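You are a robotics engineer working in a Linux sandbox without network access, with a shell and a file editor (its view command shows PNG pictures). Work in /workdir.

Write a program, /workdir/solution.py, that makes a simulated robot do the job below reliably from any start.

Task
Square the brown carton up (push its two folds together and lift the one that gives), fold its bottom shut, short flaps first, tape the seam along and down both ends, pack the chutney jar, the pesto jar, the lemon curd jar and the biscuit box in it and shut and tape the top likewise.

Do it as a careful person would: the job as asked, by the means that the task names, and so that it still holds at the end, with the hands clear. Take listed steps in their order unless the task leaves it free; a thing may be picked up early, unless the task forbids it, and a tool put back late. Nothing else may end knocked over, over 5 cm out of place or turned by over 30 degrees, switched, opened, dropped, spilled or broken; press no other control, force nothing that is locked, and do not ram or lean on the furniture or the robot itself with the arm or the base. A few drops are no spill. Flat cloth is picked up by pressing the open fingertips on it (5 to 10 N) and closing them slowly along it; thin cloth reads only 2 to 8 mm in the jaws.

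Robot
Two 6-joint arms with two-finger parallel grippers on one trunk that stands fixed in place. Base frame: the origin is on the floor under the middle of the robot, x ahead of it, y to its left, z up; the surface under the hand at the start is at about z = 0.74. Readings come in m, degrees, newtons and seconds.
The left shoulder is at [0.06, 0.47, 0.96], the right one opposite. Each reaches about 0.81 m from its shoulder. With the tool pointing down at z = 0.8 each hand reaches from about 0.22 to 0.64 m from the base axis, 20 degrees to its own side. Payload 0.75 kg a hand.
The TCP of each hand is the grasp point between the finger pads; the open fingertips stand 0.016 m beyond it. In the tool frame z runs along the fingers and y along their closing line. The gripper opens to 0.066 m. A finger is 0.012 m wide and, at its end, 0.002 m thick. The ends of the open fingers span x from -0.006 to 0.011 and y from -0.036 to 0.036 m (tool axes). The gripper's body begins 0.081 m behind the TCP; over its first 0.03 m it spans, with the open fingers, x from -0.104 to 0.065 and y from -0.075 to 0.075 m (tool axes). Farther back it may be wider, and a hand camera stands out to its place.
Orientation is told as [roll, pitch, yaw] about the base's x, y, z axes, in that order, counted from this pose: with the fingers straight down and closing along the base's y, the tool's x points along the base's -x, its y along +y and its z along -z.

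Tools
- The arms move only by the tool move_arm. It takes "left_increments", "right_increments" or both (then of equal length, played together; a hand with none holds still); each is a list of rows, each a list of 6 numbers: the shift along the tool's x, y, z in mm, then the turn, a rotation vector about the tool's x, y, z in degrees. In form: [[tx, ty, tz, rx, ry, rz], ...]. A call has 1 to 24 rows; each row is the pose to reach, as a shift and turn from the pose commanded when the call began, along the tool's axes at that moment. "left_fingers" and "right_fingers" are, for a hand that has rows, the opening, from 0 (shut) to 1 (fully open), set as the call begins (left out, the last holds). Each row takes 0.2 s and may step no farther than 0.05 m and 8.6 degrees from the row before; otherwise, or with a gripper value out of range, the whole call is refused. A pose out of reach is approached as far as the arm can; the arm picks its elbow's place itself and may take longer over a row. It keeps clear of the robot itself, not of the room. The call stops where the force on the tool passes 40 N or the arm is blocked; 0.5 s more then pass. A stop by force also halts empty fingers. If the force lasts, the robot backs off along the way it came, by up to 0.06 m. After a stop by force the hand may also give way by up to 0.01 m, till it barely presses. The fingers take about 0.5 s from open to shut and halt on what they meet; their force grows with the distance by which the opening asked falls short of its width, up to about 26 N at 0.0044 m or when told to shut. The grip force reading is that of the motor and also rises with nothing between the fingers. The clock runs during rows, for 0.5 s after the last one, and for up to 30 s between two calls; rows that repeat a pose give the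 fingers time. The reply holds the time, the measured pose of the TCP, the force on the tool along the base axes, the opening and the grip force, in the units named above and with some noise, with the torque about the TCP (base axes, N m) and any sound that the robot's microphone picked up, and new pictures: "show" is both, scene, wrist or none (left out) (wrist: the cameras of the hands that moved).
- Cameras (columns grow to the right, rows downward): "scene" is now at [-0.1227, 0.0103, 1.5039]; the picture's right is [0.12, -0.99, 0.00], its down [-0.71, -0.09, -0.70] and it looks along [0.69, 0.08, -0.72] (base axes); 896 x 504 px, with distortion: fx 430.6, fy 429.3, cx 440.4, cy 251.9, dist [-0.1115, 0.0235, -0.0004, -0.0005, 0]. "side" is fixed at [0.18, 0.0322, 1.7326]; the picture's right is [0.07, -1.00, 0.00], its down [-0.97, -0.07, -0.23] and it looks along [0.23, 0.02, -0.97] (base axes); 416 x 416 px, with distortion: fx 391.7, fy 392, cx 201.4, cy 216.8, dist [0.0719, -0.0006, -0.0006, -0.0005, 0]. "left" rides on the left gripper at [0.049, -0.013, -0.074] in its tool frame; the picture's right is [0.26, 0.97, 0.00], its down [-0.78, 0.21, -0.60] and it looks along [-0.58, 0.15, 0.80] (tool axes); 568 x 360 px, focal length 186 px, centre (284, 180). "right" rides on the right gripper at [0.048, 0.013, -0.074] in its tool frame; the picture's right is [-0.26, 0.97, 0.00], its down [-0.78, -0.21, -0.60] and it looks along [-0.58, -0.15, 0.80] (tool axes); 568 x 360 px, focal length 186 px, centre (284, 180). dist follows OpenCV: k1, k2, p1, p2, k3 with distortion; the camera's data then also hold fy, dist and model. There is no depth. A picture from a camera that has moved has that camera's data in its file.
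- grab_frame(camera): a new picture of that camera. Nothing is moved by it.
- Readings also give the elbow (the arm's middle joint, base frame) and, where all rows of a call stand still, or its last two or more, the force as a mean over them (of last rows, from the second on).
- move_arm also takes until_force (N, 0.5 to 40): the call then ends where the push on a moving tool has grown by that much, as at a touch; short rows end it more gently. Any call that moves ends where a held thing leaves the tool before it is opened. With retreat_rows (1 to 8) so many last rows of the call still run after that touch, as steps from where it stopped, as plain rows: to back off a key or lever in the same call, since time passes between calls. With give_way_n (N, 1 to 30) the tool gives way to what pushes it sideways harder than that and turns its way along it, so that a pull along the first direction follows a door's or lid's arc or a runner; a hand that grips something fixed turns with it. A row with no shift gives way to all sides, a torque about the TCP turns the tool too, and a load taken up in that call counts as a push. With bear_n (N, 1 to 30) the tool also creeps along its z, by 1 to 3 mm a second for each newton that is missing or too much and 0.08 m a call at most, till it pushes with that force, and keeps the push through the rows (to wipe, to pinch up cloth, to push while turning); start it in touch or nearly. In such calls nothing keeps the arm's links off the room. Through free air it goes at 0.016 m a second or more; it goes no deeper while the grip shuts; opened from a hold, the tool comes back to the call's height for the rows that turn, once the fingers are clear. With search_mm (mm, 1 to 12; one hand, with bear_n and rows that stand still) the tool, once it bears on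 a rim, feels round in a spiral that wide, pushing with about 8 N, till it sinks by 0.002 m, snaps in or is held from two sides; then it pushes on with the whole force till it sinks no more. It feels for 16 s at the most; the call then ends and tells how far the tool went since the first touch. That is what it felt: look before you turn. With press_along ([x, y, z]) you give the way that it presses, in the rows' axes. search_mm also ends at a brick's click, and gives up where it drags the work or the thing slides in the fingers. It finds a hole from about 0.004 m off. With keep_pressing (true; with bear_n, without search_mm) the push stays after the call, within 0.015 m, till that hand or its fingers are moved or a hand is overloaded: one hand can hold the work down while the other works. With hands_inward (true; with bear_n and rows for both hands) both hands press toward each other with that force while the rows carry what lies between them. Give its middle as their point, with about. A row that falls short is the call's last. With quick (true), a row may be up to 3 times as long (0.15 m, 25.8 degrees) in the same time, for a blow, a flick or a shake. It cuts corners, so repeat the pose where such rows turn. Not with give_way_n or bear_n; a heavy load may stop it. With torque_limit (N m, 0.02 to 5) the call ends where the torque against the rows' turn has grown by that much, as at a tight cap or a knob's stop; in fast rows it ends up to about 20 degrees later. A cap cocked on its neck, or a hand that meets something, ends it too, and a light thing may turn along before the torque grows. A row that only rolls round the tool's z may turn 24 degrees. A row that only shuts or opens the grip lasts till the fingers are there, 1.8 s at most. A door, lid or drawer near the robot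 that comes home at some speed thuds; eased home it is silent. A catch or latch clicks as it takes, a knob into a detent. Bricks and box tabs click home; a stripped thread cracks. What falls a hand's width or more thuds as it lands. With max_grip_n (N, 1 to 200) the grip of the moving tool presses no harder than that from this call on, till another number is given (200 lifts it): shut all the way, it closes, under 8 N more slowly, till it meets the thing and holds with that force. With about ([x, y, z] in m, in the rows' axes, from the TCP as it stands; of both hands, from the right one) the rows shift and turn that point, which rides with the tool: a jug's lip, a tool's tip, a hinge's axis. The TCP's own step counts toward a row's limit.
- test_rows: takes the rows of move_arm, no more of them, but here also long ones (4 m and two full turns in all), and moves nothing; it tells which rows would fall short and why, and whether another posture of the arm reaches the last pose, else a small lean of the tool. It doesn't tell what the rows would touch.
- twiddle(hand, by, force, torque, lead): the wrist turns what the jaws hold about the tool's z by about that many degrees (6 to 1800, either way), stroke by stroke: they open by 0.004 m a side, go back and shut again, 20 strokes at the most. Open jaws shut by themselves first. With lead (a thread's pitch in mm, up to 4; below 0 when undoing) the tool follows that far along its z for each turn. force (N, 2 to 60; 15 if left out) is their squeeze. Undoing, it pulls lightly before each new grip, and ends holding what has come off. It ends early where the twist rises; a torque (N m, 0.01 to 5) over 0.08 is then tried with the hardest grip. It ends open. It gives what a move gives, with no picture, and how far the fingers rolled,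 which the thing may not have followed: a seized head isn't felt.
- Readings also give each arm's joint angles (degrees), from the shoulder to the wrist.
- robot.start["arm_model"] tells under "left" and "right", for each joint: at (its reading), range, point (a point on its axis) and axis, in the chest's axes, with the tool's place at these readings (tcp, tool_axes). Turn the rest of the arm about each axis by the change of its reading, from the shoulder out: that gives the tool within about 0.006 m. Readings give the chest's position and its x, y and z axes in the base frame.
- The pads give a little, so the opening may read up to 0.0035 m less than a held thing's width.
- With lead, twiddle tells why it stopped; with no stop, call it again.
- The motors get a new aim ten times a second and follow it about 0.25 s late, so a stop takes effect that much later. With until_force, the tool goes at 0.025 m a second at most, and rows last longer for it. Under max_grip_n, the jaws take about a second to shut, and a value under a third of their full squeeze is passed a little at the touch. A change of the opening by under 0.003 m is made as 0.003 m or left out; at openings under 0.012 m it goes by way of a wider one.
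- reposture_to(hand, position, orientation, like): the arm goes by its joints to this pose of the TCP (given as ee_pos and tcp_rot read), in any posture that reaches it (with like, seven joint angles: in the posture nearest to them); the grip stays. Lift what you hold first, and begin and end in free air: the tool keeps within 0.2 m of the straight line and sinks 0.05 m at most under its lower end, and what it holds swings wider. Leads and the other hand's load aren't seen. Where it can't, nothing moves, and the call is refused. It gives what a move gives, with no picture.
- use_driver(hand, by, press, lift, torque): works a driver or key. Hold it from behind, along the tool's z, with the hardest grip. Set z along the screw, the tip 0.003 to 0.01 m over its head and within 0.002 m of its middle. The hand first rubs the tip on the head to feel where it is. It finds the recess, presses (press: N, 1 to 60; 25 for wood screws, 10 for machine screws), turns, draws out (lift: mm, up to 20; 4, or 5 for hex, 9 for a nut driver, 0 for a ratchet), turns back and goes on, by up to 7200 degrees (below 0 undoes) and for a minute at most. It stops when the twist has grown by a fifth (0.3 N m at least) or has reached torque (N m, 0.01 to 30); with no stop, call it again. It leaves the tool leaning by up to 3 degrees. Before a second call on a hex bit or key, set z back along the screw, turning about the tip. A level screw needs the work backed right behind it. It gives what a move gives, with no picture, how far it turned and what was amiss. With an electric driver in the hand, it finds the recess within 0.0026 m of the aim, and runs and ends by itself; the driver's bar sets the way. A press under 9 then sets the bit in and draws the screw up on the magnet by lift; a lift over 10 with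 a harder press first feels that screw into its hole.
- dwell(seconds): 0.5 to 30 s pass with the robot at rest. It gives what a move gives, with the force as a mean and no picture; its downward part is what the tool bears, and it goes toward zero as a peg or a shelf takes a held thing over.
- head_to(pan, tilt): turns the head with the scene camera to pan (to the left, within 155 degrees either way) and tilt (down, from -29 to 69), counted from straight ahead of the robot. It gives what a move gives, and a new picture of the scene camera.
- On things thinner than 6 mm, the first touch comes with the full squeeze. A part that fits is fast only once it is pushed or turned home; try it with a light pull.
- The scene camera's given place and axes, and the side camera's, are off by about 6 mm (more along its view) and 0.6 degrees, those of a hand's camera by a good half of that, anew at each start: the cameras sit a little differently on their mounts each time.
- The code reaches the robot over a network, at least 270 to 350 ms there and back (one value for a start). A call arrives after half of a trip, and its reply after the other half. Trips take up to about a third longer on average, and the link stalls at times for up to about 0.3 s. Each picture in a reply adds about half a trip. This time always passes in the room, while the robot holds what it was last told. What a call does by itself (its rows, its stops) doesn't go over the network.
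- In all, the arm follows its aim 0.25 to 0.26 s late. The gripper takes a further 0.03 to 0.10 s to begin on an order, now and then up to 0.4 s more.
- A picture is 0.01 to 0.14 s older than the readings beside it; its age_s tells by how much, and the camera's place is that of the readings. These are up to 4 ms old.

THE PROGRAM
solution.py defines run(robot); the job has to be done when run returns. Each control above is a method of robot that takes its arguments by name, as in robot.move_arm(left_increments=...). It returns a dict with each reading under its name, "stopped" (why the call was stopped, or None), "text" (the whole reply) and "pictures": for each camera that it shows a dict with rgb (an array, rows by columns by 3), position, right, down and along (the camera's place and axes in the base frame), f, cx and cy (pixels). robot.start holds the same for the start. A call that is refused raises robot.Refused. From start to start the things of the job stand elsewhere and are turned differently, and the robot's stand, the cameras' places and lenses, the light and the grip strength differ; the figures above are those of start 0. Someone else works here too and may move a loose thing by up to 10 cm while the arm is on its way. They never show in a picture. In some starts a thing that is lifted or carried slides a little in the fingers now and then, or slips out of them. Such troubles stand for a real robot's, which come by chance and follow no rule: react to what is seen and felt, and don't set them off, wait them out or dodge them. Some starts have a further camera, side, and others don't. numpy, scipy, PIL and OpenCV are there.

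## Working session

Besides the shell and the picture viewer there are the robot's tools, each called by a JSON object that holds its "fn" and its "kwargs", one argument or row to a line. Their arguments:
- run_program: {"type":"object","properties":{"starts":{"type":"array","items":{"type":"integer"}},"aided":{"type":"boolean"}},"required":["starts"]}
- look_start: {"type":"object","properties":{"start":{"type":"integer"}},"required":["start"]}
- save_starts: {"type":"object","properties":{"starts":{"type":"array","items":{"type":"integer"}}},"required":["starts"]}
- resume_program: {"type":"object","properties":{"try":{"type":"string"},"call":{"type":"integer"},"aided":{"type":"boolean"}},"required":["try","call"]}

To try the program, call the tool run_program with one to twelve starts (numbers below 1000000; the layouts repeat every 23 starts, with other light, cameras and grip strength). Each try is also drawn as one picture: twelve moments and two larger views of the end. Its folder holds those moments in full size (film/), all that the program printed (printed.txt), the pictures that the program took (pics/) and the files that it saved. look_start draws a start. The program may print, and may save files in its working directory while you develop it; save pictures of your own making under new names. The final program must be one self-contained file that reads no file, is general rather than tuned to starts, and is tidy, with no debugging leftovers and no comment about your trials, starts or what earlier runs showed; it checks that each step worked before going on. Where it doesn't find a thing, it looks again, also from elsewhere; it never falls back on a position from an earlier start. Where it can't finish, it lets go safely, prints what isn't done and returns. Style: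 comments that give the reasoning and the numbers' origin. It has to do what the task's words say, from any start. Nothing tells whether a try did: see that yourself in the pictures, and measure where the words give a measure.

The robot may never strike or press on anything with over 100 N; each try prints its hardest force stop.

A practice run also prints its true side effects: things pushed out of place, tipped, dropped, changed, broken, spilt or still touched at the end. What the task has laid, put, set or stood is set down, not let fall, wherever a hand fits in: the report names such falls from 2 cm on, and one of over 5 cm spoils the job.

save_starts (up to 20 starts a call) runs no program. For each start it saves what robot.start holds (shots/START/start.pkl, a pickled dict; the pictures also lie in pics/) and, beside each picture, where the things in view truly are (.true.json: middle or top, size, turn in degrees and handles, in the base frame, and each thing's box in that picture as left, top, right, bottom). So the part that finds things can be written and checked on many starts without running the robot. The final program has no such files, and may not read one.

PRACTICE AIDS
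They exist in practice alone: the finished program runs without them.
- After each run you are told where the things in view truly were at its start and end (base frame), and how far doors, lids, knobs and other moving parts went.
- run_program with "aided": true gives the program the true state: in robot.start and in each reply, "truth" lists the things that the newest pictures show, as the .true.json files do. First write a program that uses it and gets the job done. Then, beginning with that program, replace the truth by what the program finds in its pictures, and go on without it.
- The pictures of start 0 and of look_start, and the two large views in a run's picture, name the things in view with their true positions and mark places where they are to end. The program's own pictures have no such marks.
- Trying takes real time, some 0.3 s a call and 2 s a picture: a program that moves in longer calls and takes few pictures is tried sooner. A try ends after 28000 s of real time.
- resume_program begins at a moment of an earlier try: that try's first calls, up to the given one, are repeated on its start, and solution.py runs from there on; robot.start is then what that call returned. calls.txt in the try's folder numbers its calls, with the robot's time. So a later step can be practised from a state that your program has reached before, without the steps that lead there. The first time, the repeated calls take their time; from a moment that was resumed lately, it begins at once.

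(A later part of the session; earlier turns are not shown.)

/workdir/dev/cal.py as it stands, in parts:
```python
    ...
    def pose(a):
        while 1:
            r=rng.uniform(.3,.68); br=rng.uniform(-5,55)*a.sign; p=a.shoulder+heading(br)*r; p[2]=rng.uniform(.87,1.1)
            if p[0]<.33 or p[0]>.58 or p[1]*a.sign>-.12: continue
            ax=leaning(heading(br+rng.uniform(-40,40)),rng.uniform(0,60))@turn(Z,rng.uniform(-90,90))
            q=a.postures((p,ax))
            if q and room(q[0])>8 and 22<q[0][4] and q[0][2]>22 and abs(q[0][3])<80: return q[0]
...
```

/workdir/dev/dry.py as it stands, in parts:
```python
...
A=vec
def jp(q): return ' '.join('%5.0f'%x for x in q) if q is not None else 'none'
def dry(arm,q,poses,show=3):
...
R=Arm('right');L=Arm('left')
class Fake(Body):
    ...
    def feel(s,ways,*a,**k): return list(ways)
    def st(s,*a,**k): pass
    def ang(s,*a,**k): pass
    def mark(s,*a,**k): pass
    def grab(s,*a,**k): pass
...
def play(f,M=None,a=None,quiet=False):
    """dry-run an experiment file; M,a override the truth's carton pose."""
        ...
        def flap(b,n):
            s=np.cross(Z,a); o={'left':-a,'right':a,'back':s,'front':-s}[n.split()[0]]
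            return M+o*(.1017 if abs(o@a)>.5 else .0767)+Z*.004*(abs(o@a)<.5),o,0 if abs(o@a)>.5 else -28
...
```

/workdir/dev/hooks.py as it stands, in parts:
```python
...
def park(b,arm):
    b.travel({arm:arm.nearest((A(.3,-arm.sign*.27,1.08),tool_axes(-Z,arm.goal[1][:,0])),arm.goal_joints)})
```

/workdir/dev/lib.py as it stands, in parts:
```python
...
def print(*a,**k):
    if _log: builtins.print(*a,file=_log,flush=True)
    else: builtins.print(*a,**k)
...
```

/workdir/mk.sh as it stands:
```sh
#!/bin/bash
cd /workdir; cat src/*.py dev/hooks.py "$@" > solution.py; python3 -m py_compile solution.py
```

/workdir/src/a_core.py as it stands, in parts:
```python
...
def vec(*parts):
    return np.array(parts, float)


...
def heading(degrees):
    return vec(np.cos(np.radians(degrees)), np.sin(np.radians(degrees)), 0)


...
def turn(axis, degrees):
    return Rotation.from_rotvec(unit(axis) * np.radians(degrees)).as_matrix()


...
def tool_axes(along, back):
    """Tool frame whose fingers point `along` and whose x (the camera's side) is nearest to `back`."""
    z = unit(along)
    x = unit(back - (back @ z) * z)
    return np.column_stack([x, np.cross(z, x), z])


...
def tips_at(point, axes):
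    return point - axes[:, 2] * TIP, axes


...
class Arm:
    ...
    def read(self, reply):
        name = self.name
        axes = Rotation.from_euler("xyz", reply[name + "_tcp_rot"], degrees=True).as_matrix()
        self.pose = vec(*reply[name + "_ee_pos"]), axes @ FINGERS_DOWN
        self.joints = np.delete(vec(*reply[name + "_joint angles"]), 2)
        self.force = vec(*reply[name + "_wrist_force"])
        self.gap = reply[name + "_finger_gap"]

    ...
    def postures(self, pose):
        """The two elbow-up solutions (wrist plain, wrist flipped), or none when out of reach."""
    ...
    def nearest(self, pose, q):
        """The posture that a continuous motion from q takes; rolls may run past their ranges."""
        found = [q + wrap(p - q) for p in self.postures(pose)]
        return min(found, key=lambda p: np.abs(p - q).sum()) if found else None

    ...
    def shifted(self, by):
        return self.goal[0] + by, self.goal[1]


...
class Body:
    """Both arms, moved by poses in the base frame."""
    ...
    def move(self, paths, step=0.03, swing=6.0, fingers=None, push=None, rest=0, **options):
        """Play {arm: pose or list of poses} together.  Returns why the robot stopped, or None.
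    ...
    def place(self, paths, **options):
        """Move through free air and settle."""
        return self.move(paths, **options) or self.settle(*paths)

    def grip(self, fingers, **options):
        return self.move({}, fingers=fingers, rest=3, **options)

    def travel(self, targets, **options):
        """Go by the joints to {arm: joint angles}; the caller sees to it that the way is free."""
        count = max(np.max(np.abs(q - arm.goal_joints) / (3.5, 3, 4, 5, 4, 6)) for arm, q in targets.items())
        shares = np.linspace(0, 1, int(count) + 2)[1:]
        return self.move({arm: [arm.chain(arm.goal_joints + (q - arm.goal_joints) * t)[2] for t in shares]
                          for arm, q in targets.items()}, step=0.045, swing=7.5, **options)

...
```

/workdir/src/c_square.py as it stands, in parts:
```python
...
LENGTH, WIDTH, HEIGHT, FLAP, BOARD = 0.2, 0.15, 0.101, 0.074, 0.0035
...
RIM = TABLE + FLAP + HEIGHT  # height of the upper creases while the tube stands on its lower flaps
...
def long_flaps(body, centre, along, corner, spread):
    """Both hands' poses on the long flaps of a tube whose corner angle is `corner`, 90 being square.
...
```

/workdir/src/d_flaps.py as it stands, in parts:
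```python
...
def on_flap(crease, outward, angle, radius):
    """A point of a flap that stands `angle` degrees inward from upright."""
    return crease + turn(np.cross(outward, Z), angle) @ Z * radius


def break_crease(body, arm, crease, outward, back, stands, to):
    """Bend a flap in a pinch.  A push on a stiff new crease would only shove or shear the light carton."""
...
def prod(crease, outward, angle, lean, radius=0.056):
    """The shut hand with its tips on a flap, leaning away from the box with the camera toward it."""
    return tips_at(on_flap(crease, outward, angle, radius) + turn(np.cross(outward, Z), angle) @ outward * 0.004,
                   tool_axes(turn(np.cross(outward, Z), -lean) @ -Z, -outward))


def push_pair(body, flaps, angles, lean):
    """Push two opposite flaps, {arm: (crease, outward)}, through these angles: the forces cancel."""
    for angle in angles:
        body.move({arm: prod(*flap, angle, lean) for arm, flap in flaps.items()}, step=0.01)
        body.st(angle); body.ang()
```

```bash
cd /workdir
cat > dev/p3.py <<'E'
def endon(crease,outward,end,angle,tilt,radius=.045,inset=.03):
    f=turn(np.cross(outward,Z),angle)@Z
    ax=tool_axes(-f*np.cos(np.radians(tilt))-end*np.sin(np.radians(tilt)),-f)
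    return tips_at(crease+end*(.1-inset)+f*radius,ax)
def run(robot):
    b=Body(robot,resume=("054",143)); L,R=b.arms
    N,a,_=flap(b,'right bottom'); F,_,_=flap(b,'left bottom'); s=np.cross(Z,a)
    down=turn(Z,-4)@tool_axes(-Z,s)
    def right(g,r): return tips_at(on_flap(F,-a,g,r)+Z*.002+a*.0345,down)
    def left(g,r=.042): return prod(N-s*.03,a,g,40,r)
    b.move({L:left(20,.07),R:R.shifted(Z*.01)},fingers={R:1})
    b.move({R:(right(35,.055)[0]+Z*.02,down)})
    b.place({L:left(35),R:right(35,.055)},step=.015); b.st(); b.ang()
    for g,r in ((55,.055),(70,.055),(80,.056),(88,.057),(78,.057),(88,.057)):
        b.move({L:left(g+8),R:right(g,r)},step=.01); b.st(g); b.ang()
    b.move({R:right(88,.0672)},step=.01); b.st('shift'); b.ang()
    b.move({L:[left(60),(left(60)[0]+a*.05+Z*.03,left(60)[1])]}); b.st('straddle'); b.ang()
    b.grab('right')
E
cat > /tmp/t.py <<'E'
exec(open('/workdir/dev/dry.py').read())
play('/workdir/dev/p3.py',quiet=True)
for n in ('back','front'):
  p,o,now=flap(BB,n+' bottom'); a=flap(BB,'right bottom')[1]
  for tilt in (40,60,80):
    print(n,tilt,[jp(L.postures(endon(p,o,a,g,tilt))[0]) for g in(-28,20,70)])
E
python3 /tmp/t.py; ./mk.sh dev/p3.py
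```

```text
Traceback (most recent call last):
  File "/tmp/t.py", line 2, in <module>
    play('/workdir/dev/p3.py',quiet=True)
    ~~~~^^^^^^^^^^^^^^^^^^^^^^^^^^^^^^^^^
  File "<string>", line 64, in play
  File "<string>", line 12, in run
  File "<string>", line 232, in move
  File "<string>", line 32, in aim
  File "<string>", line 142, in aim
Failed: the right arm cannot reach [ 0.395 -0.062  1.034]
```

```bash
cd /workdir && python3 - <<'E'
s=open('dev/p3.py').read()
s=s.replace("b.move({L:left(20,.07),R:R.shifted(Z*.01)},fingers={R:1})","b.move({L:left(20,.07),R:R.shifted(-Z*.015)},fingers={R:1})").replace("(right(35,.055)[0]+Z*.02,down)","(right(35,.055)[0]+Z*.02,down)").replace("+Z*.02,down","+Z*.015,down")
open('dev/p3.py','w').write(s)
E
python3 /tmp/t.py; ./mk.sh dev/p3.py
```

```text
back 40 ['   89    57    27   -47    97    48', '   79    19    93   -40    36    88', '   68    19   123   174    38  -100']
back 60 ['   92    43    63   -66    76    70', '   86    22    99   -81    43   130', '   79    23   121  -145    50  -128']
back 80 ['   93    41    81   -91    71    92', '   90    31    99  -101    63   151', '   88    32   111  -119    66  -142']
front 40 ['   59    -2   124   -24    11    67', '   78    18    94   -47    65    66', '   86    49    66   -67   102    42']
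front 60 ['   69     2   132  -118    30   166', '   82    15   110   -76    57    93', '   88    38    91   -81    85    56']
front 80 ['   77    13   133  -123    60  -180', '   83    19   121  -106    65   121', '   87    32   111  -103    76    73']
```

{"fn": "resume_program", "kwargs": {
  "try": "054_start0",
  "call": 143,
  "aided": true
}}

```text
start 0: the program ran to its end; ended at 230 s after 22 calls; force stops 0; side effects: carton left bottom is still touched; carton right bottom is still touched; picture: runs/057_start0/film.png
truly, at the start (base frame, m): brown carton middle [0.358, 0.006, 0.742], turned -72.0 degrees; chutney jar middle [0.684, 0.192, 0.778], turned 73.0 degrees; brown carton inside top [0.316, -0.008, 0.818], turned -72.0 degrees; pesto jar middle [0.605, 0.204, 0.778], turned 82.0 degrees; lemon curd jar middle [0.526, 0.217, 0.778], turned 91.0 degrees; biscuit box middle [0.447, 0.229, 0.774], turned 81.0 degrees; brown carton back bottom flap middle [0.319, -0.164, 0.751], turned to 0.0 degrees (shut 90.0, open 0.0); brown carton back wall middle [0.404, -0.137, 0.751], turned to 178.0 degrees (shut 90.0, open 0.0); brown carton front bottom flap middle [0.274, -0.021, 0.742], turned to 0.0 degrees (shut 90.0, open 0.0); brown carton left bottom flap middle [0.27, 0.004, 0.748], turned to 0.0 degrees (shut 90.0, open 0.0); brown carton left wall middle [0.351, 0.03, 0.748], turned to 2.0 degrees (shut 90.0, open 0.0); brown carton back top flap middle [0.488, -0.11, 0.751], turned to 0.0 degrees (shut 90.0, open 0.0); brown carton front top flap middle [0.443, 0.033, 0.742], turned to 0.0 degrees (shut 90.0, open 0.0); brown carton left top flap middle [0.432, 0.055, 0.748], turned to 0.0 degrees (shut 90.0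, open 0.0); pantry tray middle [0.558, 0.212, 0.746], turned 81.0 degrees
truly, at the end (base frame, m): brown carton middle [0.362, 0.032, 0.866], turned 159.0 degrees; chutney jar middle [0.684, 0.192, 0.778], turned 73.0 degrees; brown carton inside top [0.334, -0.039, 0.911], turned 159.0 degrees; pesto jar middle [0.605, 0.204, 0.778], turned 82.0 degrees; lemon curd jar middle [0.526, 0.217, 0.778], turned 91.0 degrees; biscuit box middle [0.447, 0.229, 0.774], turned 81.0 degrees; brown carton left bottom flap middle [0.39, -0.057, 0.921], turned to 78.5 degrees (shut 90.0, open 0.0); brown carton right bottom flap middle [0.267, -0.016, 0.919], turned to 80.7 degrees (shut 90.0, open 0.0); brown carton front bottom flap middle [0.369, 0.051, 0.95], turned to -30.9 degrees (shut 90.0, open 0.0); brown carton back bottom flap middle [0.289, -0.121, 0.952], turned to -25.6 degrees (shut 90.0, open 0.0); brown carton back wall middle [0.295, -0.106, 0.866], turned to 94.9 degrees (shut 90.0, open 0.0); brown carton right wall middle [0.233, 0.0, 0.866], turned to 85.1 degrees (shut 90.0, open 0.0); brown carton left wall middle [0.423, -0.074, 0.866], turned to 85.1 degrees (shut 90.0, open 0.0); brown carton front top flap middle [0.362, 0.032, 0.778], turned to 1.2 degrees (shut 90.0, open 0.0); brown carton left top flap middle [0.424, -0.074, 0.782], turned to -1.1 degrees (shut 90.0, open 0.0); brown carton back top flap middle [0.295, -0.105, 0.778], turned to 1.4 degrees (shut 90.0, open 0.0)
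truly, parts that move: brown carton back bottom flap turns from 90 (shut) to 0 (open) degrees: 0 at the start, -29.1 to 0 on the way, -25.6 at the end; brown carton back wall turns from 90 (shut) to 0 (open) degrees: 178 at the start, 93.3 to 178 on the way, 94.9 at the end; brown carton front bottom flap turns from 90 (shut) to 0 (open) degrees: 0 at the start, -30.9 to 0 on the way, -30.9 at the end; brown carton left bottom flap turns from 90 (shut) to 0 (open) degrees: 0 at the start, 0 to 79 on the way, 78.5 at the end; brown carton left wall turns from 90 (shut) to 0 (open) degrees: 2 at the start, 2 to 86.7 on the way, 85.1 at the end; brown carton back top flap turns from 90 (shut) to 0 (open) degrees: 0 at the start, 0 to 1.4 on the way, 1.4 at the end; brown carton front top flap turns from 90 (shut) to 0 (open) degrees: 0 at the start, 0 to 1.9 on the way, 1.2 at the end; brown carton left top flap turns from 90 (shut) to 0 (open) degrees: 0 at the start, -1.1 to 0 on the way, -1.1 at the end
```

```bash
cd /workdir && ./L; python3 dev/mont.py last scene,right 1.1 4 280,100,700,450 -8:
```

```text
/workdir/runs/057_start0/ 03:42
 #147 l tip[0.271 0.019 0.947] lag[ 1. -0.  3.] F[-2.  6. -0.] g0.0000 r tip[ 0.37  -0.049  0.96 ] lag[0. 0. 0.] F[ 2.  2. -1.] g0.0659
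 #148 baB=-25 frB=-31 leB=51 lw=87 riB=50 | c [0.368, 0.032, 0.866] 158.0 90 
55 #149 l tip[0.283 0.01  0.936] lag[ 3.  2. -1.] F[-2.  7.  2.] g0.0000 r tip[ 0.361 -0.044  0.947] lag[-3.  2. -0.] F[10. 11.  2.] g0.0659
 #150 baB=-25 frB=-31 leB=57 lw=85 riB=60 | c [0.371, 0.03, 0.866] 158.0 90 
70 #151 l tip[0.288 0.006 0.931] lag[ 3.  4. -5.] F[-2.  0.  5.] g0.0000 r tip[ 0.356 -0.041  0.936] lag[-5.  2. -3.] F[ 7. 10.  3.] g0.0659
 #152 baB=-25 frB=-31 leB=68 lw=84 riB=69 | c [0.374, 0.027, 0.866] 159.0 90 
80 #153 l tip[0.289 0.005 0.925] lag[ 3.  4. -7.] F[-3. -1. 11.] g0.0000 r tip[ 0.354 -0.041  0.928] lag[-5.  2. -3.] F[ 8. 10.  4.] g0.0659
 #154 baB=-25 frB=-31 leB=77 lw=84 riB=78 | c [0.374, 0.027, 0.866] 158.0 90 
88 #155 l tip[0.29  0.005 0.924] lag[  2.   4. -11.] F[-5.  2. 16.] g0.0000 r tip[ 0.355 -0.041  0.925] lag[-8.  3. -8.] F[6. 3. 8.] g0.0653
 #156 baB=-29 frB=-31 leB=79 lw=84 riB=80 | c [0.374, 0.027, 0.866] 158.0 90 
78 #157 l tip[0.289 0.007 0.925] lag[ 2.  3. -5.] F[-2. -0. -3.] g0.0000 r tip[ 0.353 -0.041  0.932] lag[-5.  3. -5.] F[ 0. -2. -3.] g0.0659
 #158 baB=-25 frB=-31 leB=73 lw=85 riB=78 | c [0.373, 0.027, 0.866] 158.0 90 
88 #159 l tip[0.29  0.006 0.924] lag[  2.   4. -11.] F[-2. -0. 13.] g0.0000 r tip[ 0.354 -0.04   0.927] lag[ -7.   3. -10.] F[3. 0. 7.] g0.0653
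 #160 baB=-29 frB=-31 leB=78 lw=84 riB=80 | c [0.374, 0.027, 0.866] 158.0 90 
shift #161 l tip[0.29  0.005 0.924] lag[  2.   4. -11.] F[-1. -1. 13.] g0.0000 r tip[ 0.354 -0.041  0.926] lag[-16.   8.  -9.] F[10.  8.  6.] g0.0651
 #162 baB=-29 frB=-31 leB=78 lw=85 riB=81 | c [0.374, 0.026, 0.866] 158.0 90 
straddle #163 l tip[0.236 0.034 0.967] lag[ 3. -0.  1.] F[ 2. -8. -0.] g0.0000 r tip[ 0.345 -0.035  0.926] lag[-7.  2. -9.] F[7. 8. 4.] g0.0655
 #164 baB=-26 frB=-31 leB=78 lw=85 riB=81 | c [0.362, 0.032, 0.866] 159.0 90 
/workdir/runs/057_start0 8 (2496, 792)
```

View /workdir/v/m.png

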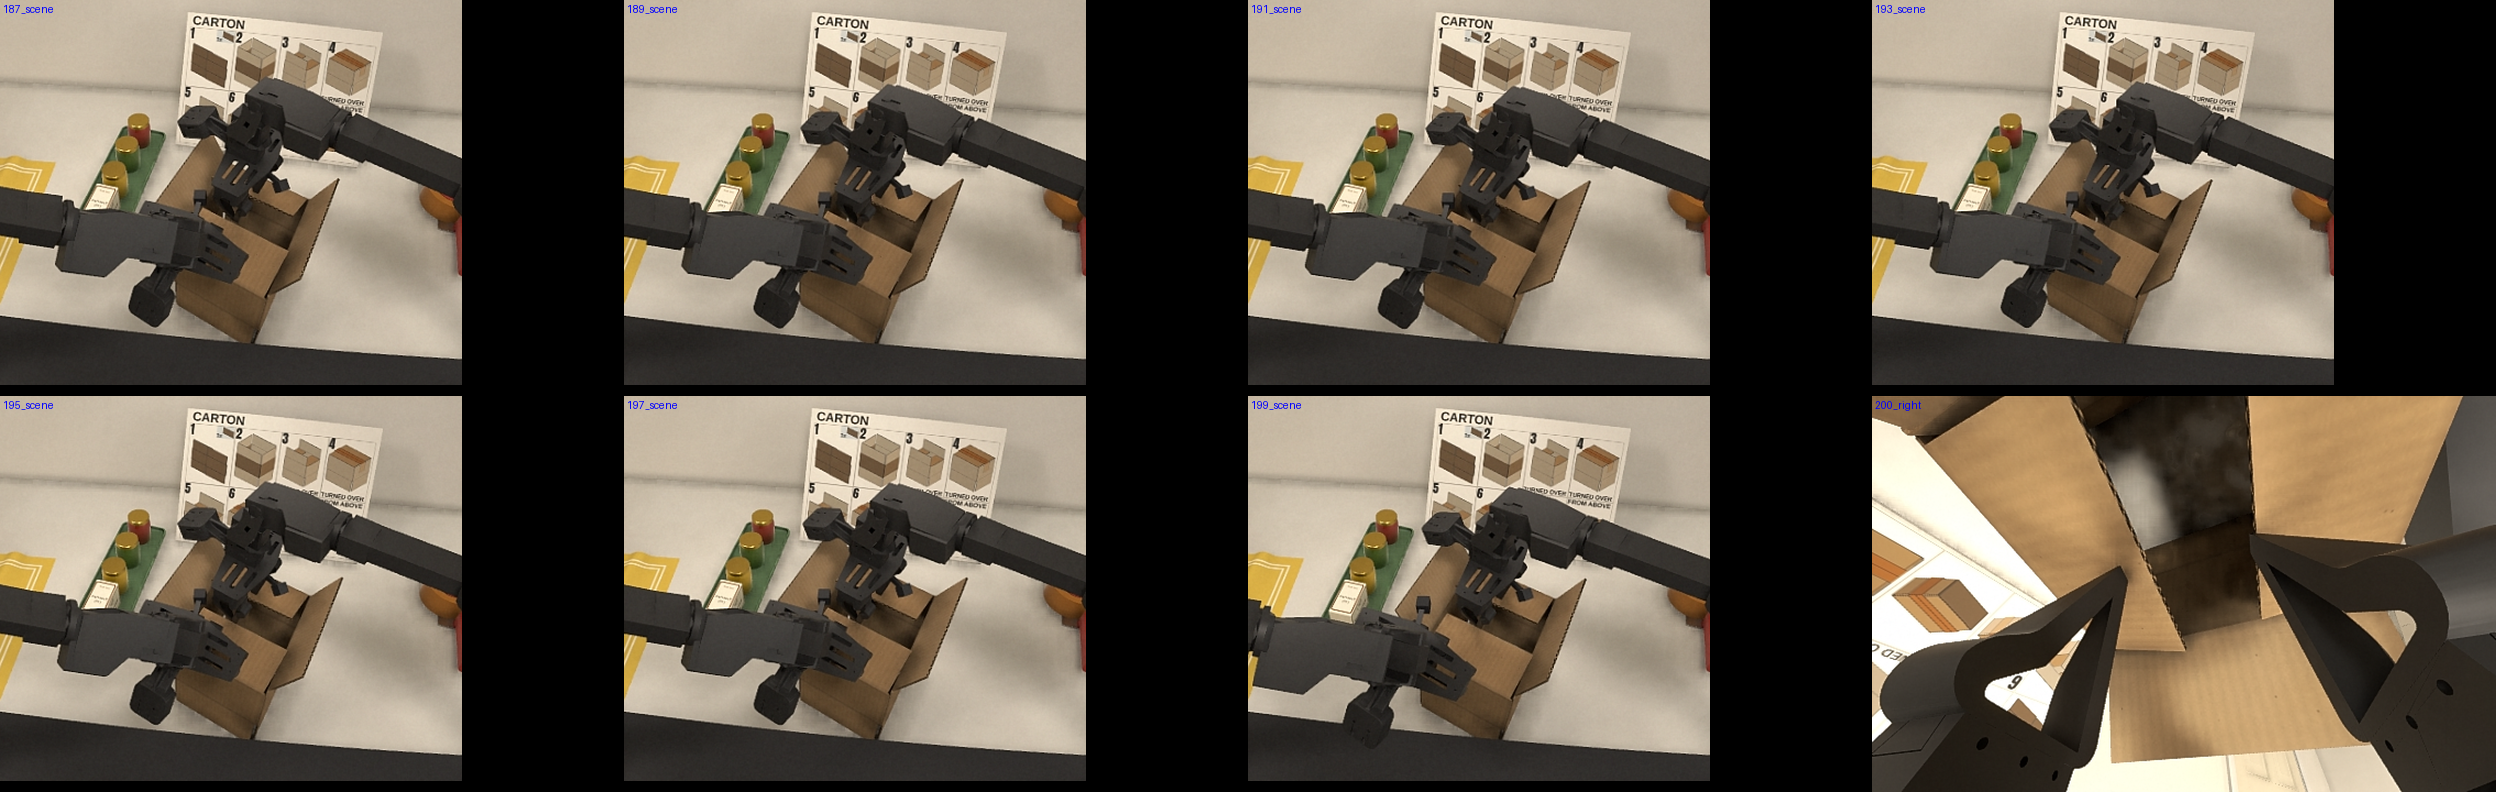

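```bash
cd /workdir && cat > dev/p4.py <<'E'
def endon(crease,outward,end,angle,tilt,radius=.045,inset=.03,flip=1):
    f=turn(np.cross(outward,Z),angle)@Z
    ax=tool_axes(-f*np.cos(np.radians(tilt))-end*np.sin(np.radians(tilt)),-f*flip)
    return tips_at(crease+end*(.1-inset)+f*radius,ax)
def run(robot):
    b=Body(robot,resume=("057",164)); L,R=b.arms
    b.move({R:(R.pose[0]-Z*.008,R.goal[1])})
    for n,fl in(('back',-1),('front',1)):
        p,o,now=flap(b,n+' bottom'); a=flap(b,'right bottom')[1]
        P=lambda g,**k: endon(p,o,a,g,60,flip=fl,**k)
        pt,ax=P(now)
        b.travel({L:L.postures((pt-ax[:,2]*.075,ax))[0]},fingers={L:.8})
        b.place({L:(pt,ax)},step=.015); b.grip({L:0}); b.st('pinch'); b.ang()
        for g in (-10,5,20,35,50,62,72):
            b.move({L:P(g)},step=.01,swing=4); b.st(g); b.ang()
            if np.linalg.norm(L.lag)>.02: break
        b.move({L:P(50)},step=.01,swing=4)
        b.grip({L:.6}); b.ang('open'); b.move({L:L.shifted(-L.goal[1][:,2]*.07)}); b.ang('free')
E
cat > /tmp/t.py <<'E'
exec(open('/workdir/dev/dry.py').read())
play('/workdir/dev/p4.py',quiet=False)
E
python3 /tmp/t.py; ./mk.sh dev/p4.py
```

```text
l   100    37    67   -64    82  -107 [ 0.16  -0.08   0.992] room 33 q5 55 step 4 rad 0.40 low 0.957 
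l    92    40    68   -66    74  -107 [ 0.225 -0.093  0.958] room 30 q5 74 step 2 rad 0.52 low 0.923 
l    91    32    80   -67    63   -90 [ 0.229 -0.083  0.961] room 32 q5 63 step 4 rad 0.49 low 0.923 
l    89    26    91   -72    52   -72 [ 0.234 -0.072  0.962] room 40 q5 52 step 5 rad 0.45 low 0.922 
l    87    21   101   -83    43   -49 [ 0.238 -0.061  0.959] room 46 q5 43 step 6 rad 0.42 low 0.921 
l    84    18   110  -101    37   -19 [ 0.241 -0.051  0.954] room 50 q5 37 step 8 rad 0.39 low 0.920 
l    82    18   117  -124    38    16 [ 0.245 -0.043  0.946] room 51 q5 37 step 9 rad 0.36 low 0.918 
l    81    20   121  -138    45    40 [ 0.246 -0.038  0.938] room 37 q5 40 step 6 rad 0.35 low 0.895 
l    80    23   123  -147    52    56 [ 0.248 -0.035  0.931] room 28 q5 47 step 6 rad 0.34 low 0.875 
l    82    18   117  -124    38    16 [ 0.245 -0.043  0.946] room 31 q5 38 step 8 rad 0.34 low 0.882 
l    89     8   128  -117    43    12 [0.201 0.007 0.968] room 50 q5 40 step 4 rad 0.31 low 0.926 
l    76   -15   143  -106    32   158 [0.257 0.13  0.987] room 17 q5 32 step 6 rad 0.22 low 0.937 Traceback (most recent call last):
  File "/tmp/t.py", line 2, in <module>
    play('/workdir/dev/p4.py',quiet=False)
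    ~~~~^^^^^^^^^^^^^^^^^^^^^^^^^^^^^^^^^^
  File "<string>", line 64, in play
  File "<string>", line 13, in run
  File "<string>", line 272, in place
  File "<string>", line 232, in move
  File "<string>", line 32, in aim
  File "<string>", line 142, in aim
Failed: the left arm cannot reach [0.297 0.094 0.962]
```

```bash
cd /workdir && sed -i "s/('front',1)/('front',-1)/" dev/p4.py && python3 /tmp/t.py | tail -12; ./mk.sh dev/p4.py
```

```text
l    89     8   128  -117    43    12 [0.201 0.007 0.968] room 50 q5 40 step 4 rad 0.31 low 0.926 
l    76   -15   143  -106    32   -22 [0.257 0.13  0.987] room 35 q5 32 step 4 rad 0.22 low 0.943 
l    68     1   135  -125    29    -5 [0.307 0.084 0.956] room 36 q5 29 step 5 rad 0.23 low 0.920 
l    75     4   125   -92    37   -52 [0.302 0.07  0.961] room 45 q5 29 step 9 rad 0.28 low 0.920 
l    79     8   118   -81    46   -72 [0.298 0.059 0.962] room 54 q5 39 step 6 rad 0.32 low 0.922 
l    82    14   111   -77    57   -87 [0.294 0.048 0.959] room 56 q5 49 step 4 rad 0.35 low 0.922 
l    85    21   104   -76    66   -99 [0.29  0.039 0.954] room 49 q5 59 step 3 rad 0.38 low 0.923 
l    87    28    98   -77    75  -110 [0.287 0.031 0.946] room 42 q5 69 step 3 rad 0.42 low 0.918 
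l    88    34    95   -79    81  -118 [0.285 0.026 0.938] room 36 q5 77 step 2 rad 0.44 low 0.896 
l    89    38    92   -81    86  -124 [0.284 0.023 0.931] room 32 q5 83 step 2 rad 0.46 low 0.876 
l    87    28    98   -77    75  -110 [0.287 0.031 0.946] room 33 q5 75 step 2 rad 0.43 low 0.883 
l    96    26    98   -71    83  -111 [0.221 0.032 0.969] room 43 q5 78 step 3 rad 0.43 low 0.926 
```

{"fn": "resume_program", "kwargs": {
  "try": "057_start0",
  "call": 164,
  "aided": true
}}

```text
start 0: the program crashed; ended at 291 s after 37 calls; force stops 0; side effects: carton left bottom is still touched; carton back bottom is still touched; picture: runs/058_start0/film.png
truly, at the start (base frame, m): brown carton middle [0.358, 0.006, 0.742], turned -72.0 degrees; chutney jar middle [0.684, 0.192, 0.778], turned 73.0 degrees; brown carton inside top [0.316, -0.008, 0.818], turned -72.0 degrees; pesto jar middle [0.605, 0.204, 0.778], turned 82.0 degrees; lemon curd jar middle [0.526, 0.217, 0.778], turned 91.0 degrees; biscuit box middle [0.447, 0.229, 0.774], turned 81.0 degrees; brown carton back bottom flap middle [0.319, -0.164, 0.751], turned to 0.0 degrees (shut 90.0, open 0.0); brown carton back wall middle [0.404, -0.137, 0.751], turned to 178.0 degrees (shut 90.0, open 0.0); brown carton front bottom flap middle [0.274, -0.021, 0.742], turned to 0.0 degrees (shut 90.0, open 0.0); brown carton left bottom flap middle [0.27, 0.004, 0.748], turned to 0.0 degrees (shut 90.0, open 0.0); brown carton left wall middle [0.351, 0.03, 0.748], turned to 2.0 degrees (shut 90.0, open 0.0); brown carton back top flap middle [0.488, -0.11, 0.751], turned to 0.0 degrees (shut 90.0, open 0.0); brown carton front top flap middle [0.443, 0.033, 0.742],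 turned to 0.0 degrees (shut 90.0, open 0.0); brown carton left top flap middle [0.432, 0.055, 0.748], turned to 0.0 degrees (shut 90.0, open 0.0); pantry tray middle [0.558, 0.212, 0.746], turned 81.0 degrees
truly, at the end (base frame, m): brown carton middle [0.418, 0.06, 0.866], turned 117.0 degrees; chutney jar middle [0.684, 0.192, 0.778], turned 73.0 degrees; brown carton inside top [0.349, 0.025, 0.911], turned 117.0 degrees; pesto jar middle [0.605, 0.204, 0.778], turned 82.0 degrees; lemon curd jar middle [0.526, 0.217, 0.778], turned 91.0 degrees; biscuit box middle [0.447, 0.229, 0.774], turned 81.0 degrees; brown carton left bottom flap middle [0.381, -0.036, 0.937], turned to 50.7 degrees (shut 90.0, open 0.0); brown carton right bottom flap middle [0.314, 0.093, 0.938], turned to 49.5 degrees (shut 90.0, open 0.0); brown carton back bottom flap middle [0.275, -0.004, 0.955], turned to -4.3 degrees (shut 90.0, open 0.0); brown carton left wall middle [0.393, -0.063, 0.866], turned to 87.3 degrees (shut 90.0, open 0.0); brown carton right wall middle [0.302, 0.119, 0.866], turned to 87.3 degrees (shut 90.0, open 0.0); brown carton back wall middle [0.277, -0.003, 0.866], turned to 92.7 degrees (shut 90.0, open 0.0); brown carton front bottom flap middle [0.435, 0.068, 0.95], turned to -31.0 degrees (shut 90.0, open 0.0); brown carton left top flap middle [0.393, -0.064, 0.782], turned to -1.1 degrees (shut 90.0, open 0.0); brown carton back top flap middle [0.277, -0.003, 0.778], turned to -0.5 degrees (shut 90.0, open 0.0); brown carton right top flap middle [0.302, 0.119, 0.782], turned to 0.9 degrees (shut 90.0, open 0.0)
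truly, parts that move: brown carton back bottom flap turns from 90 (shut) to 0 (open) degrees: 0 at the start, -29.1 to 6.7 on the way, -4.3 at the end; brown carton back wall turns from 90 (shut) to 0 (open) degrees: 178 at the start, 88 to 178 on the way, 92.7 at the end; brown carton front bottom flap turns from 90 (shut) to 0 (open) degrees: 0 at the start, -32.4 to 0 on the way, -31 at the end; brown carton left bottom flap turns from 90 (shut) to 0 (open) degrees: 0 at the start, 0 to 83.5 on the way, 50.7 at the end; brown carton left wall turns from 90 (shut) to 0 (open) degrees: 2 at the start, 2 to 91.9 on the way, 87.3 at the end; brown carton back top flap turns from 90 (shut) to 0 (open) degrees: 0 at the start, -0.7 to 1.4 on the way, -0.5 at the end; brown carton front top flap turns from 90 (shut) to 0 (open) degrees: 0 at the start, 0 to 15.5 on the way, 4.1 at the end; brown carton left top flap turns from 90 (shut) to 0 (open) degrees: 0 at the start, -1.1 to 0 on the way, -1.1 at the end
Traceback (most recent call last):
  File "solution.py", line 578, in run
    b.move({L:P(g)},step=.01,swing=4); b.st(g); b.ang()
    ~~~~~~^^^^^^^^^^^^^^^^^^^^^^^^^^^
  File "solution.py", line 232, in move
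    rows[arm].append(arm.aim(pose))
                     ~~~~~~~^^^^^^
  File "solution.py", line 142, in aim
    raise Failed(f"the {self.name} arm cannot reach {np.round(pose[0], 3)}")
<run_path>.Failed: the left arm cannot reach [0.325 0.105 0.967]
```

```bash
cd /workdir && ./L; python3 dev/mont.py last scene 1.0 5 280,100,700,450 1::2
```

```text
/workdir/runs/058_start0/ 03:46
pinch #169 l tip[ 0.219 -0.094  0.955] lag[6. 2. 2.] F[-2. -5.  1.] g0.0027 r tip[ 0.348 -0.035  0.925] lag[-4. -0. -7.] F[-2. -5.  2.] g0.0657
 #170 baB=-26 frB=-31 leB=80 lw=85 riB=78 | c [0.367, 0.033, 0.868] 155.0 90 
-10 #171 l tip[ 0.222 -0.083  0.959] lag[8. 1. 2.] F[ -3. -12.  -3.] g0.0025 r tip[ 0.349 -0.035  0.925] lag[-4. -0. -7.] F[-2. -4.  3.] g0.0655
 #172 baB=-13 frB=-31 leB=80 lw=85 riB=75 | c [0.368, 0.034, 0.869] 154.0 90 
5 #173 l tip[ 0.228 -0.071  0.959] lag[5. 1. 2.] F[ -1. -10.  -2.] g0.0025 r tip[ 0.349 -0.036  0.925] lag[-5.  0. -7.] F[-3. -4.  2.] g0.0659
 #174 frB=-31 leB=80 lw=87 riB=50 | c [0.369, 0.038, 0.868] 153.0 90 
20 #175 l tip[ 0.238 -0.06   0.962] lag[ 0.  0. -3.] F[ 0. -9.  1.] g0.0036 r tip[ 0.349 -0.036  0.924] lag[-5.  0. -6.] F[-3. -3.  2.] g0.0659
 #176 baB=6 frB=-31 leB=83 lw=92 riB=50 | c [0.369, 0.042, 0.867] 151.0 88 
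35 #177 l tip[ 0.235 -0.053  0.963] lag[ 7.  2. -9.] F[-2. -5.  5.] g0.0082 r tip[ 0.35  -0.036  0.924] lag[-6.  0. -6.] F[-2. -4.  2.] g0.0659
 #178 baB=6 frB=-31 frT=4 leB=83 lw=92 riB=50 | c [0.376, 0.035, 0.866] 144.0 87 
50 #179 l tip[ 0.236 -0.047  0.962] lag[  9.   4. -15.] F[-4. -0. 13.] g0.0160 r tip[ 0.351 -0.037  0.924] lag[-7.  2. -6.] F[-1. -4.  1.] g0.0659
 #180 baB=7 frB=-31 frT=11 leB=83 lw=92 riB=50 | c [0.383, 0.032, 0.865] 139.0 88 
STOPPED 181 stopped in row 4 (left hand): the arm was blocked; the commanded pose is now the measured one
62 #181 l tip[ 0.238 -0.044  0.959] lag[0. 0. 0.] F[-2.  4.  3.] g0.0195 r tip[ 0.353 -0.038  0.923] lag[-8.  2. -5.] F[-0. -3.  1.] g0.0657
 #182 baB=6 frB=-31 frT=15 leB=83 lw=92 riB=50 | c [0.39, 0.029, 0.864] 136.0 88 
STOPPED 183 stopped in row 6 (left hand): the arm was blocked; the commanded pose is now the measured one
72 #183 l tip[ 0.24  -0.044  0.963] lag[0. 0. 0.] F[-1.  2.  1.] g0.0191 r tip[ 0.357 -0.041  0.923] lag[-13.   5.  -5.] F[-1. -2. -1.] g0.0659
 #184 baB=7 frB=-31 frT=11 leB=83 lw=92 riB=51 | c [0.391, 0.023, 0.865] 134.0 87 
open #187 frB=-31 frT=5 leB=76 lw=91 riB=51 | c [0.396, 0.024, 0.866] 133.0 90 
free #189 baB=-5 frB=-31 frT=4 leB=66 lw=83 riB=50 | c [0.373, 0.037, 0.866] 126.0 86 
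pinch #196 l tip[0.361 0.113 0.956] lag[-1.  1. -1.] F[-0. -0. -5.] g0.0000 r tip[ 0.359 -0.042  0.925] lag[-15.   6.  -8.] F[ 0. -0.  1.] g0.0659
 #197 baB=-4 frB=-31 leB=51 lw=87 riB=50 | c [0.418, 0.059, 0.866] 116.0 90 
-10 #198 l tip[0.348 0.106 0.962] lag[-1. -1. -1.] F[ 6. -4. -2.] g0.0000 r tip[ 0.359 -0.042  0.926] lag[-14.   6.  -8.] F[-0. -0.  2.] g0.0659
 #199 baB=-4 frB=-31 leB=51 lw=87 riB=50 | c [0.418, 0.059, 0.866] 117.0 90 
   !! left q5=13 at 200
5 #200 l tip[0.336 0.099 0.963] lag[ 1. -1. -2.] F[ 5. -4. -3.] g0.0000 r tip[ 0.359 -0.042  0.926] lag[-14.   6.  -8.] F[ 0. -0.  1.] g0.0659
 #201 baB=-4 frB=-31 leB=51 lw=87 riB=50 | c [0.418, 0.06, 0.866] 117.0 90 
/workdir/runs/058_start0 7 (2100, 700)
```

View /workdir/v/m.png

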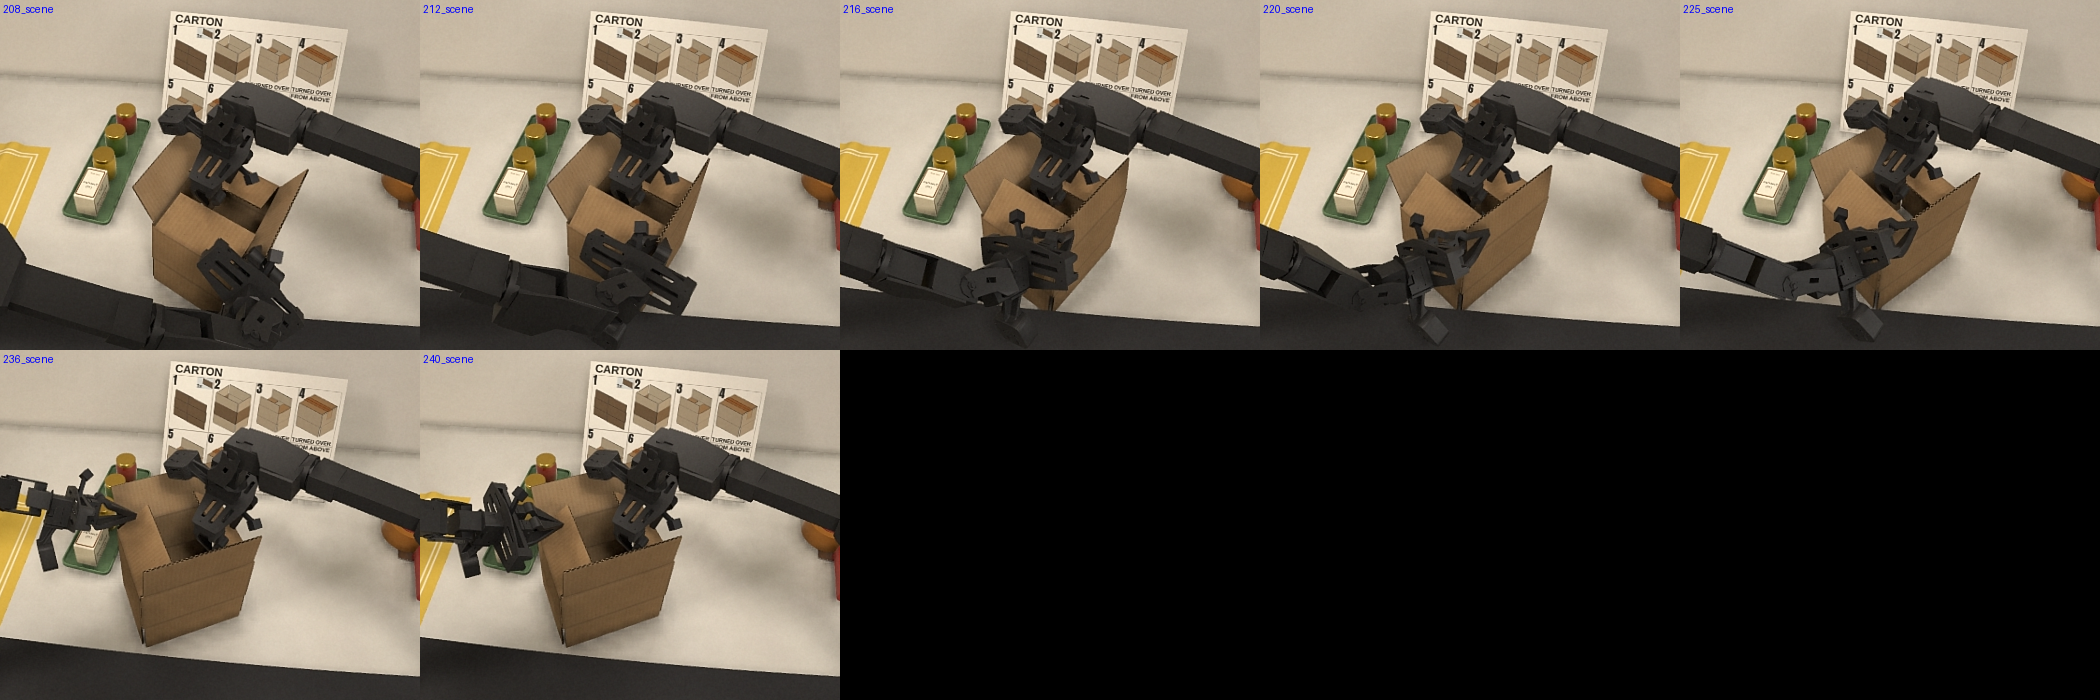

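```bash
cd /workdir
cat > dev/p2.py <<'E'
def run(robot):
    b=Body(robot,resume=("053",92)); L,R=b.arms
    M,a=vec(.335,-.05, RIM + .014),heading(-232)
    b.move(long_flaps(b, M,a, 102, 28), step=0.01, swing=4)
    b.feel({L: -Z, R: -Z}, 0.02, lag=0.002, step=0.003); b.ang('down')
    M[2]=RIM+.005
    for arm in (L,R):
        b.move({arm:[long_flaps(b,M,a,102,g)[arm] for g in (15,0,-12,0)]},step=.01,swing=4); b.st('up'); b.ang()
        b.grip({arm:.7}); b.move({arm: arm.shifted(Z*.055)})
        if arm is L: park(b,L)
    b.ang('S0')
    for n in ('left bottom','right bottom'):
        p,o,now=flap(b,n); s=np.cross(Z,o); s=s*np.sign(-s[1])
        break_crease(b,R,p,o,s,now,42)
    b.mark('S1')
    fl={L:flap(b,'right bottom')[:2],R:flap(b,'left bottom')[:2]}
    b.move({R:(A(.38,-.15,1.03),tool_axes(-Z,heading(180)))},fingers={R:0,L:0})
    up={a:prod(*fl[a],5,18,.10) for a in fl}
    b.travel({L:L.postures(up[L])[0]}); b.move({R:prod(*fl[R],5,15,.09)})
    b.place({a:prod(*fl[a],8,18) for a in fl},step=.015)
    push_pair(b,fl,(30,50,70,85,96),24)
    b.mark('S2')
E
cat > /tmp/t.py <<'E'
exec(open('/workdir/dev/dry.py').read())
play('/workdir/dev/p2.py',A(.335,-.05,.913),heading(132),quiet=True)
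E
python3 /tmp/t.py; ./mk.sh dev/p2.py
```

```text
Traceback (most recent call last):
  File "/tmp/t.py", line 2, in <module>
    play('/workdir/dev/p2.py',A(.335,-.05,.913),heading(132),quiet=True)
    ~~~~^^^^^^^^^^^^^^^^^^^^^^^^^^^^^^^^^^^^^^^^^^^^^^^^^^^^^^^^^^^^^^^^
  File "<string>", line 64, in play
  File "<string>", line 4, in run
  File "<string>", line 232, in move
  File "<string>", line 32, in aim
  File "<string>", line 142, in aim
Failed: the left arm cannot reach [ 0.421 -0.002  0.973]
```

```bash
cd /workdir && sed -i 's/M,a=vec(.335,-.05, RIM + .014),heading(-232)/M,a=vec(.315,-.025, RIM + .014),heading(-226)/' dev/p2.py && cat > /tmp/t.py <<'E'
exec(open('/workdir/dev/dry.py').read())
play('/workdir/dev/p2.py',A(.315,-.02,.913),heading(138),quiet=True)
E
python3 /tmp/t.py; ./mk.sh dev/p2.py
```

```text
Traceback (most recent call last):
  File "/tmp/t.py", line 2, in <module>
    play('/workdir/dev/p2.py',A(.315,-.02,.913),heading(138),quiet=True)
    ~~~~^^^^^^^^^^^^^^^^^^^^^^^^^^^^^^^^^^^^^^^^^^^^^^^^^^^^^^^^^^^^^^^^
  File "<string>", line 64, in play
  File "<string>", line 8, in run
  File "<string>", line 232, in move
  File "<string>", line 32, in aim
  File "<string>", line 142, in aim
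Failed: the left arm cannot reach [0.38  0.004 0.969]
```

```bash
cd /workdir && cat >> src/d_flaps.py <<'E'


def end_on(crease, outward, end, angle, tilt=45, radius=0.045, inset=0.03):
    """The hand that pinches a long flap at its `end`, leaning that way: it then folds beside the box."""
    flap = turn(np.cross(outward, Z), angle) @ Z
    axes = tool_axes(-flap * np.cos(np.radians(tilt)) - end * np.sin(np.radians(tilt)), flap)
    return tips_at(crease + end * (LENGTH / 2 - inset) + flap * radius, axes)
E
cat > dev/p2.py <<'E'
def run(robot):
    b=Body(robot,resume=("053",92)); L,R=b.arms
    M,a=vec(.325,-.035, RIM + .014),heading(-228)
    b.move(long_flaps(b, M,a, 102, 28), step=0.01, swing=4)
    b.feel({L: -Z, R: -Z}, 0.02, lag=0.002, step=0.003); b.ang('down')
    M[2]=RIM+.005
    b.grip({L:.7}); b.move({L: L.shifted(-L.goal[1][:,2]*.055)})
    b.move({R:[long_flaps(b,M,a,102,g)[R] for g in (15,0,-12,0)]},step=.01,swing=4); b.st('up'); b.ang()
    b.grip({R:.7}); b.move({R: R.shifted(Z*.055)}); b.ang()
    p,o,now=flap(b,'front bottom'); a=flap(b,'right bottom')[1]
    pt,ax=end_on(p,o,a,now)
    b.travel({L:L.postures((pt-ax[:,2]*.075,ax))[0]},fingers={L:.8})
    b.place({L:(pt,ax)},step=.015); b.grip({L:0}); b.st('pinch'); b.ang()
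    b.move({L:[end_on(p,o,a,g) for g in(-15,0,12,0)]},step=.01,swing=4)
    b.grip({L:.7}); b.move({L:L.shifted(-L.goal[1][:,2]*.08)}); b.travel({L:A(40,-9,96,0,93,5)})
    b.ang('S0')
    for n in ('left bottom','right bottom'):
        p,o,now=flap(b,n); s=np.cross(Z,o); s=s*np.sign(-s[1])
        break_crease(b,R,p,o,s,now,42)
    b.mark('S1')
    fl={L:flap(b,'right bottom')[:2],R:flap(b,'left bottom')[:2]}
    b.move({R:(A(.37,-.14,1.03),tool_axes(-Z,heading(180)))},fingers={R:0,L:0})
    up={a:prod(*fl[a],5,18,.10) for a in fl}
    b.travel({L:L.postures(up[L])[0]}); b.move({R:prod(*fl[R],5,15,.09)})
    b.place({a:prod(*fl[a],8,18) for a in fl},step=.015)
    push_pair(b,fl,(30,50,70,85,96),24)
    b.mark('S2')
E
cat > /tmp/t.py <<'E'
exec(open('/workdir/dev/dry.py').read())
play('/workdir/dev/p2.py',A(.325,-.03,.913),heading(136),quiet=True)
E
python3 /tmp/t.py; ./mk.sh dev/p2.py
```

```text
Traceback (most recent call last):
  File "/tmp/t.py", line 2, in <module>
    play('/workdir/dev/p2.py',A(.325,-.03,.913),heading(136),quiet=True)
    ~~~~^^^^^^^^^^^^^^^^^^^^^^^^^^^^^^^^^^^^^^^^^^^^^^^^^^^^^^^^^^^^^^^^
  File "<string>", line 64, in play
  File "<string>", line 4, in run
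  File "<string>", line 232, in move
  File "<string>", line 32, in aim
  File "<string>", line 142, in aim
Failed: the left arm cannot reach [0.413 0.012 0.973]
```

```bash
cd /workdir && python3 - <<'E'
s=open('dev/p2.py').read()
a=s.index("    M,a=vec"); e=s.index("    b.grip({R:.7})")
s=s[:a]+'''    M,a=vec(.335,-.05, RIM + .014),heading(-232)
    b.feel({L: -Z, R: -Z}, 0.02, lag=0.002, step=0.003); b.ang('down')
    b.grip({L:.7}); b.move({L: L.shifted(-L.goal[1][:,2]*.06)}); b.travel({L:A(40,-9,96,0,93,5)})
    b.move({R:[R.shifted(Z*.015),long_flaps(b,M,a,102,28)[R]]},step=.01,swing=4); b.ang('moved')
    M[2]=RIM+.002
    b.move({R:[long_flaps(b,M,a,102,g)[R] for g in (28,15,0,-12,0)]},step=.01,swing=4); b.st('up'); b.ang()
'''+s[e:]
open('dev/p2.py','w').write(s)
E
cat > /tmp/t.py <<'E'
exec(open('/workdir/dev/dry.py').read())
play('/workdir/dev/p2.py',A(.335,-.045,.913),heading(132),quiet=True)
E
python3 /tmp/t.py; ./mk.sh dev/p2.py
```

```text
Traceback (most recent call last):
  File "/tmp/t.py", line 2, in <module>
    play('/workdir/dev/p2.py',A(.335,-.045,.913),heading(132),quiet=True)
    ~~~~^^^^^^^^^^^^^^^^^^^^^^^^^^^^^^^^^^^^^^^^^^^^^^^^^^^^^^^^^^^^^^^^^
  File "<string>", line 64, in play
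  File "<string>", line 14, in run
  File "<string>", line 232, in move
  File "<string>", line 32, in aim
  File "<string>", line 142, in aim
Failed: the left arm cannot reach [0.343 0.072 0.972]
```

```bash
cd /workdir && cat >> dev/dry.py <<'E'
def scan(tag,arm,poses):
    q=None; o=[]
    for p in poses:
        q2=(arm.postures(p) or [None])[0] if q is None else arm.nearest(p,q)
        o.append(jp(q2)); q=q2 if q2 is not None else q
    print(tag,arm.name[0],' |'.join(o))
E
python3 - <<'E'
exec(open('/workdir/dev/dry.py').read())
for ang in (110,132):
  M=A(.335,-.045,.917); a=heading(ang); s=np.cross(Z,a)
  for n,o in (('L',-s),('R',s)):
    for tilt in (25,45,65):
        scan(f'{ang} {n} {tilt}',L,[end_on(M+o*.0767,o,a,g,tilt) for g in(-28,0,30,65)])
E
```

```text
110 L 25 l    37    30    71    38    74   144 |   49    19    84    11    54   155 |   65    16    95   -36    45   189 |   78    26   102   -83    62   223
110 L 45 l    35    21    94    59    52   123 |   46    11   104    38    28   127 |   60     9   113   -63    15   213 |   73    19   119  -114    48   248
110 L 65 l    34    18   111    98    44    86 |   43    11   118   114    27    52 |   54    10   124   173    23   -27 |   64    18   129   202    48   -79
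110 R 25 l    84    18    92   -38    57  -154 |   69    13    92     0    49  -181 |   53    19    91    41    59  -208 |   42    34    87    70    79  -221
110 R 45 l    84    10   111   -66    33  -128 |   69     6   112     2    18  -183 |   54    11   111    68    36  -233 |   43    25   108    91    63  -238
110 R 65 l    81     9   126  -133    29   -65 |   69     6   126  -183    17     3 |   57     9   125  -232    32    69 |   48    21   123  -237    57    97
132 L 25 l    41    14    97    38    51   160 |   57    12    94    -5    49   191 |   72    20    88   -41    64   214 |   83    38    81   -67    86   220
132 L 45 l    43     6   116    67    25   132 |   58     5   113   -23    19   209 |   73    12   108   -66    43   237 |   83    28   103   -84    69   236
132 L 65 l    48     6   129   153    26    51 |   60     5   127   214    20   -27 |   72    11   124   245    38   -77 |   80    23   120   247    61  -102
132 R 25 l    87    36    61   -37    81  -142 |   76    22    80   -14    57  -147 |   61    15    96    32    40  -179 |   48    24   106    88    55  -225
132 R 45 l    90    26    86   -57    59  -122 |   80    14    99   -43    34  -118 |   67    10   112    44     9  -189 |   54    18   121   125    43  -254
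132 R 65 l    91    22   104   -91    50   -91 |   84    15   113  -102    33   -59 |   74    12   122  -149    25     9 |   65    18   128  -188    47    71
```

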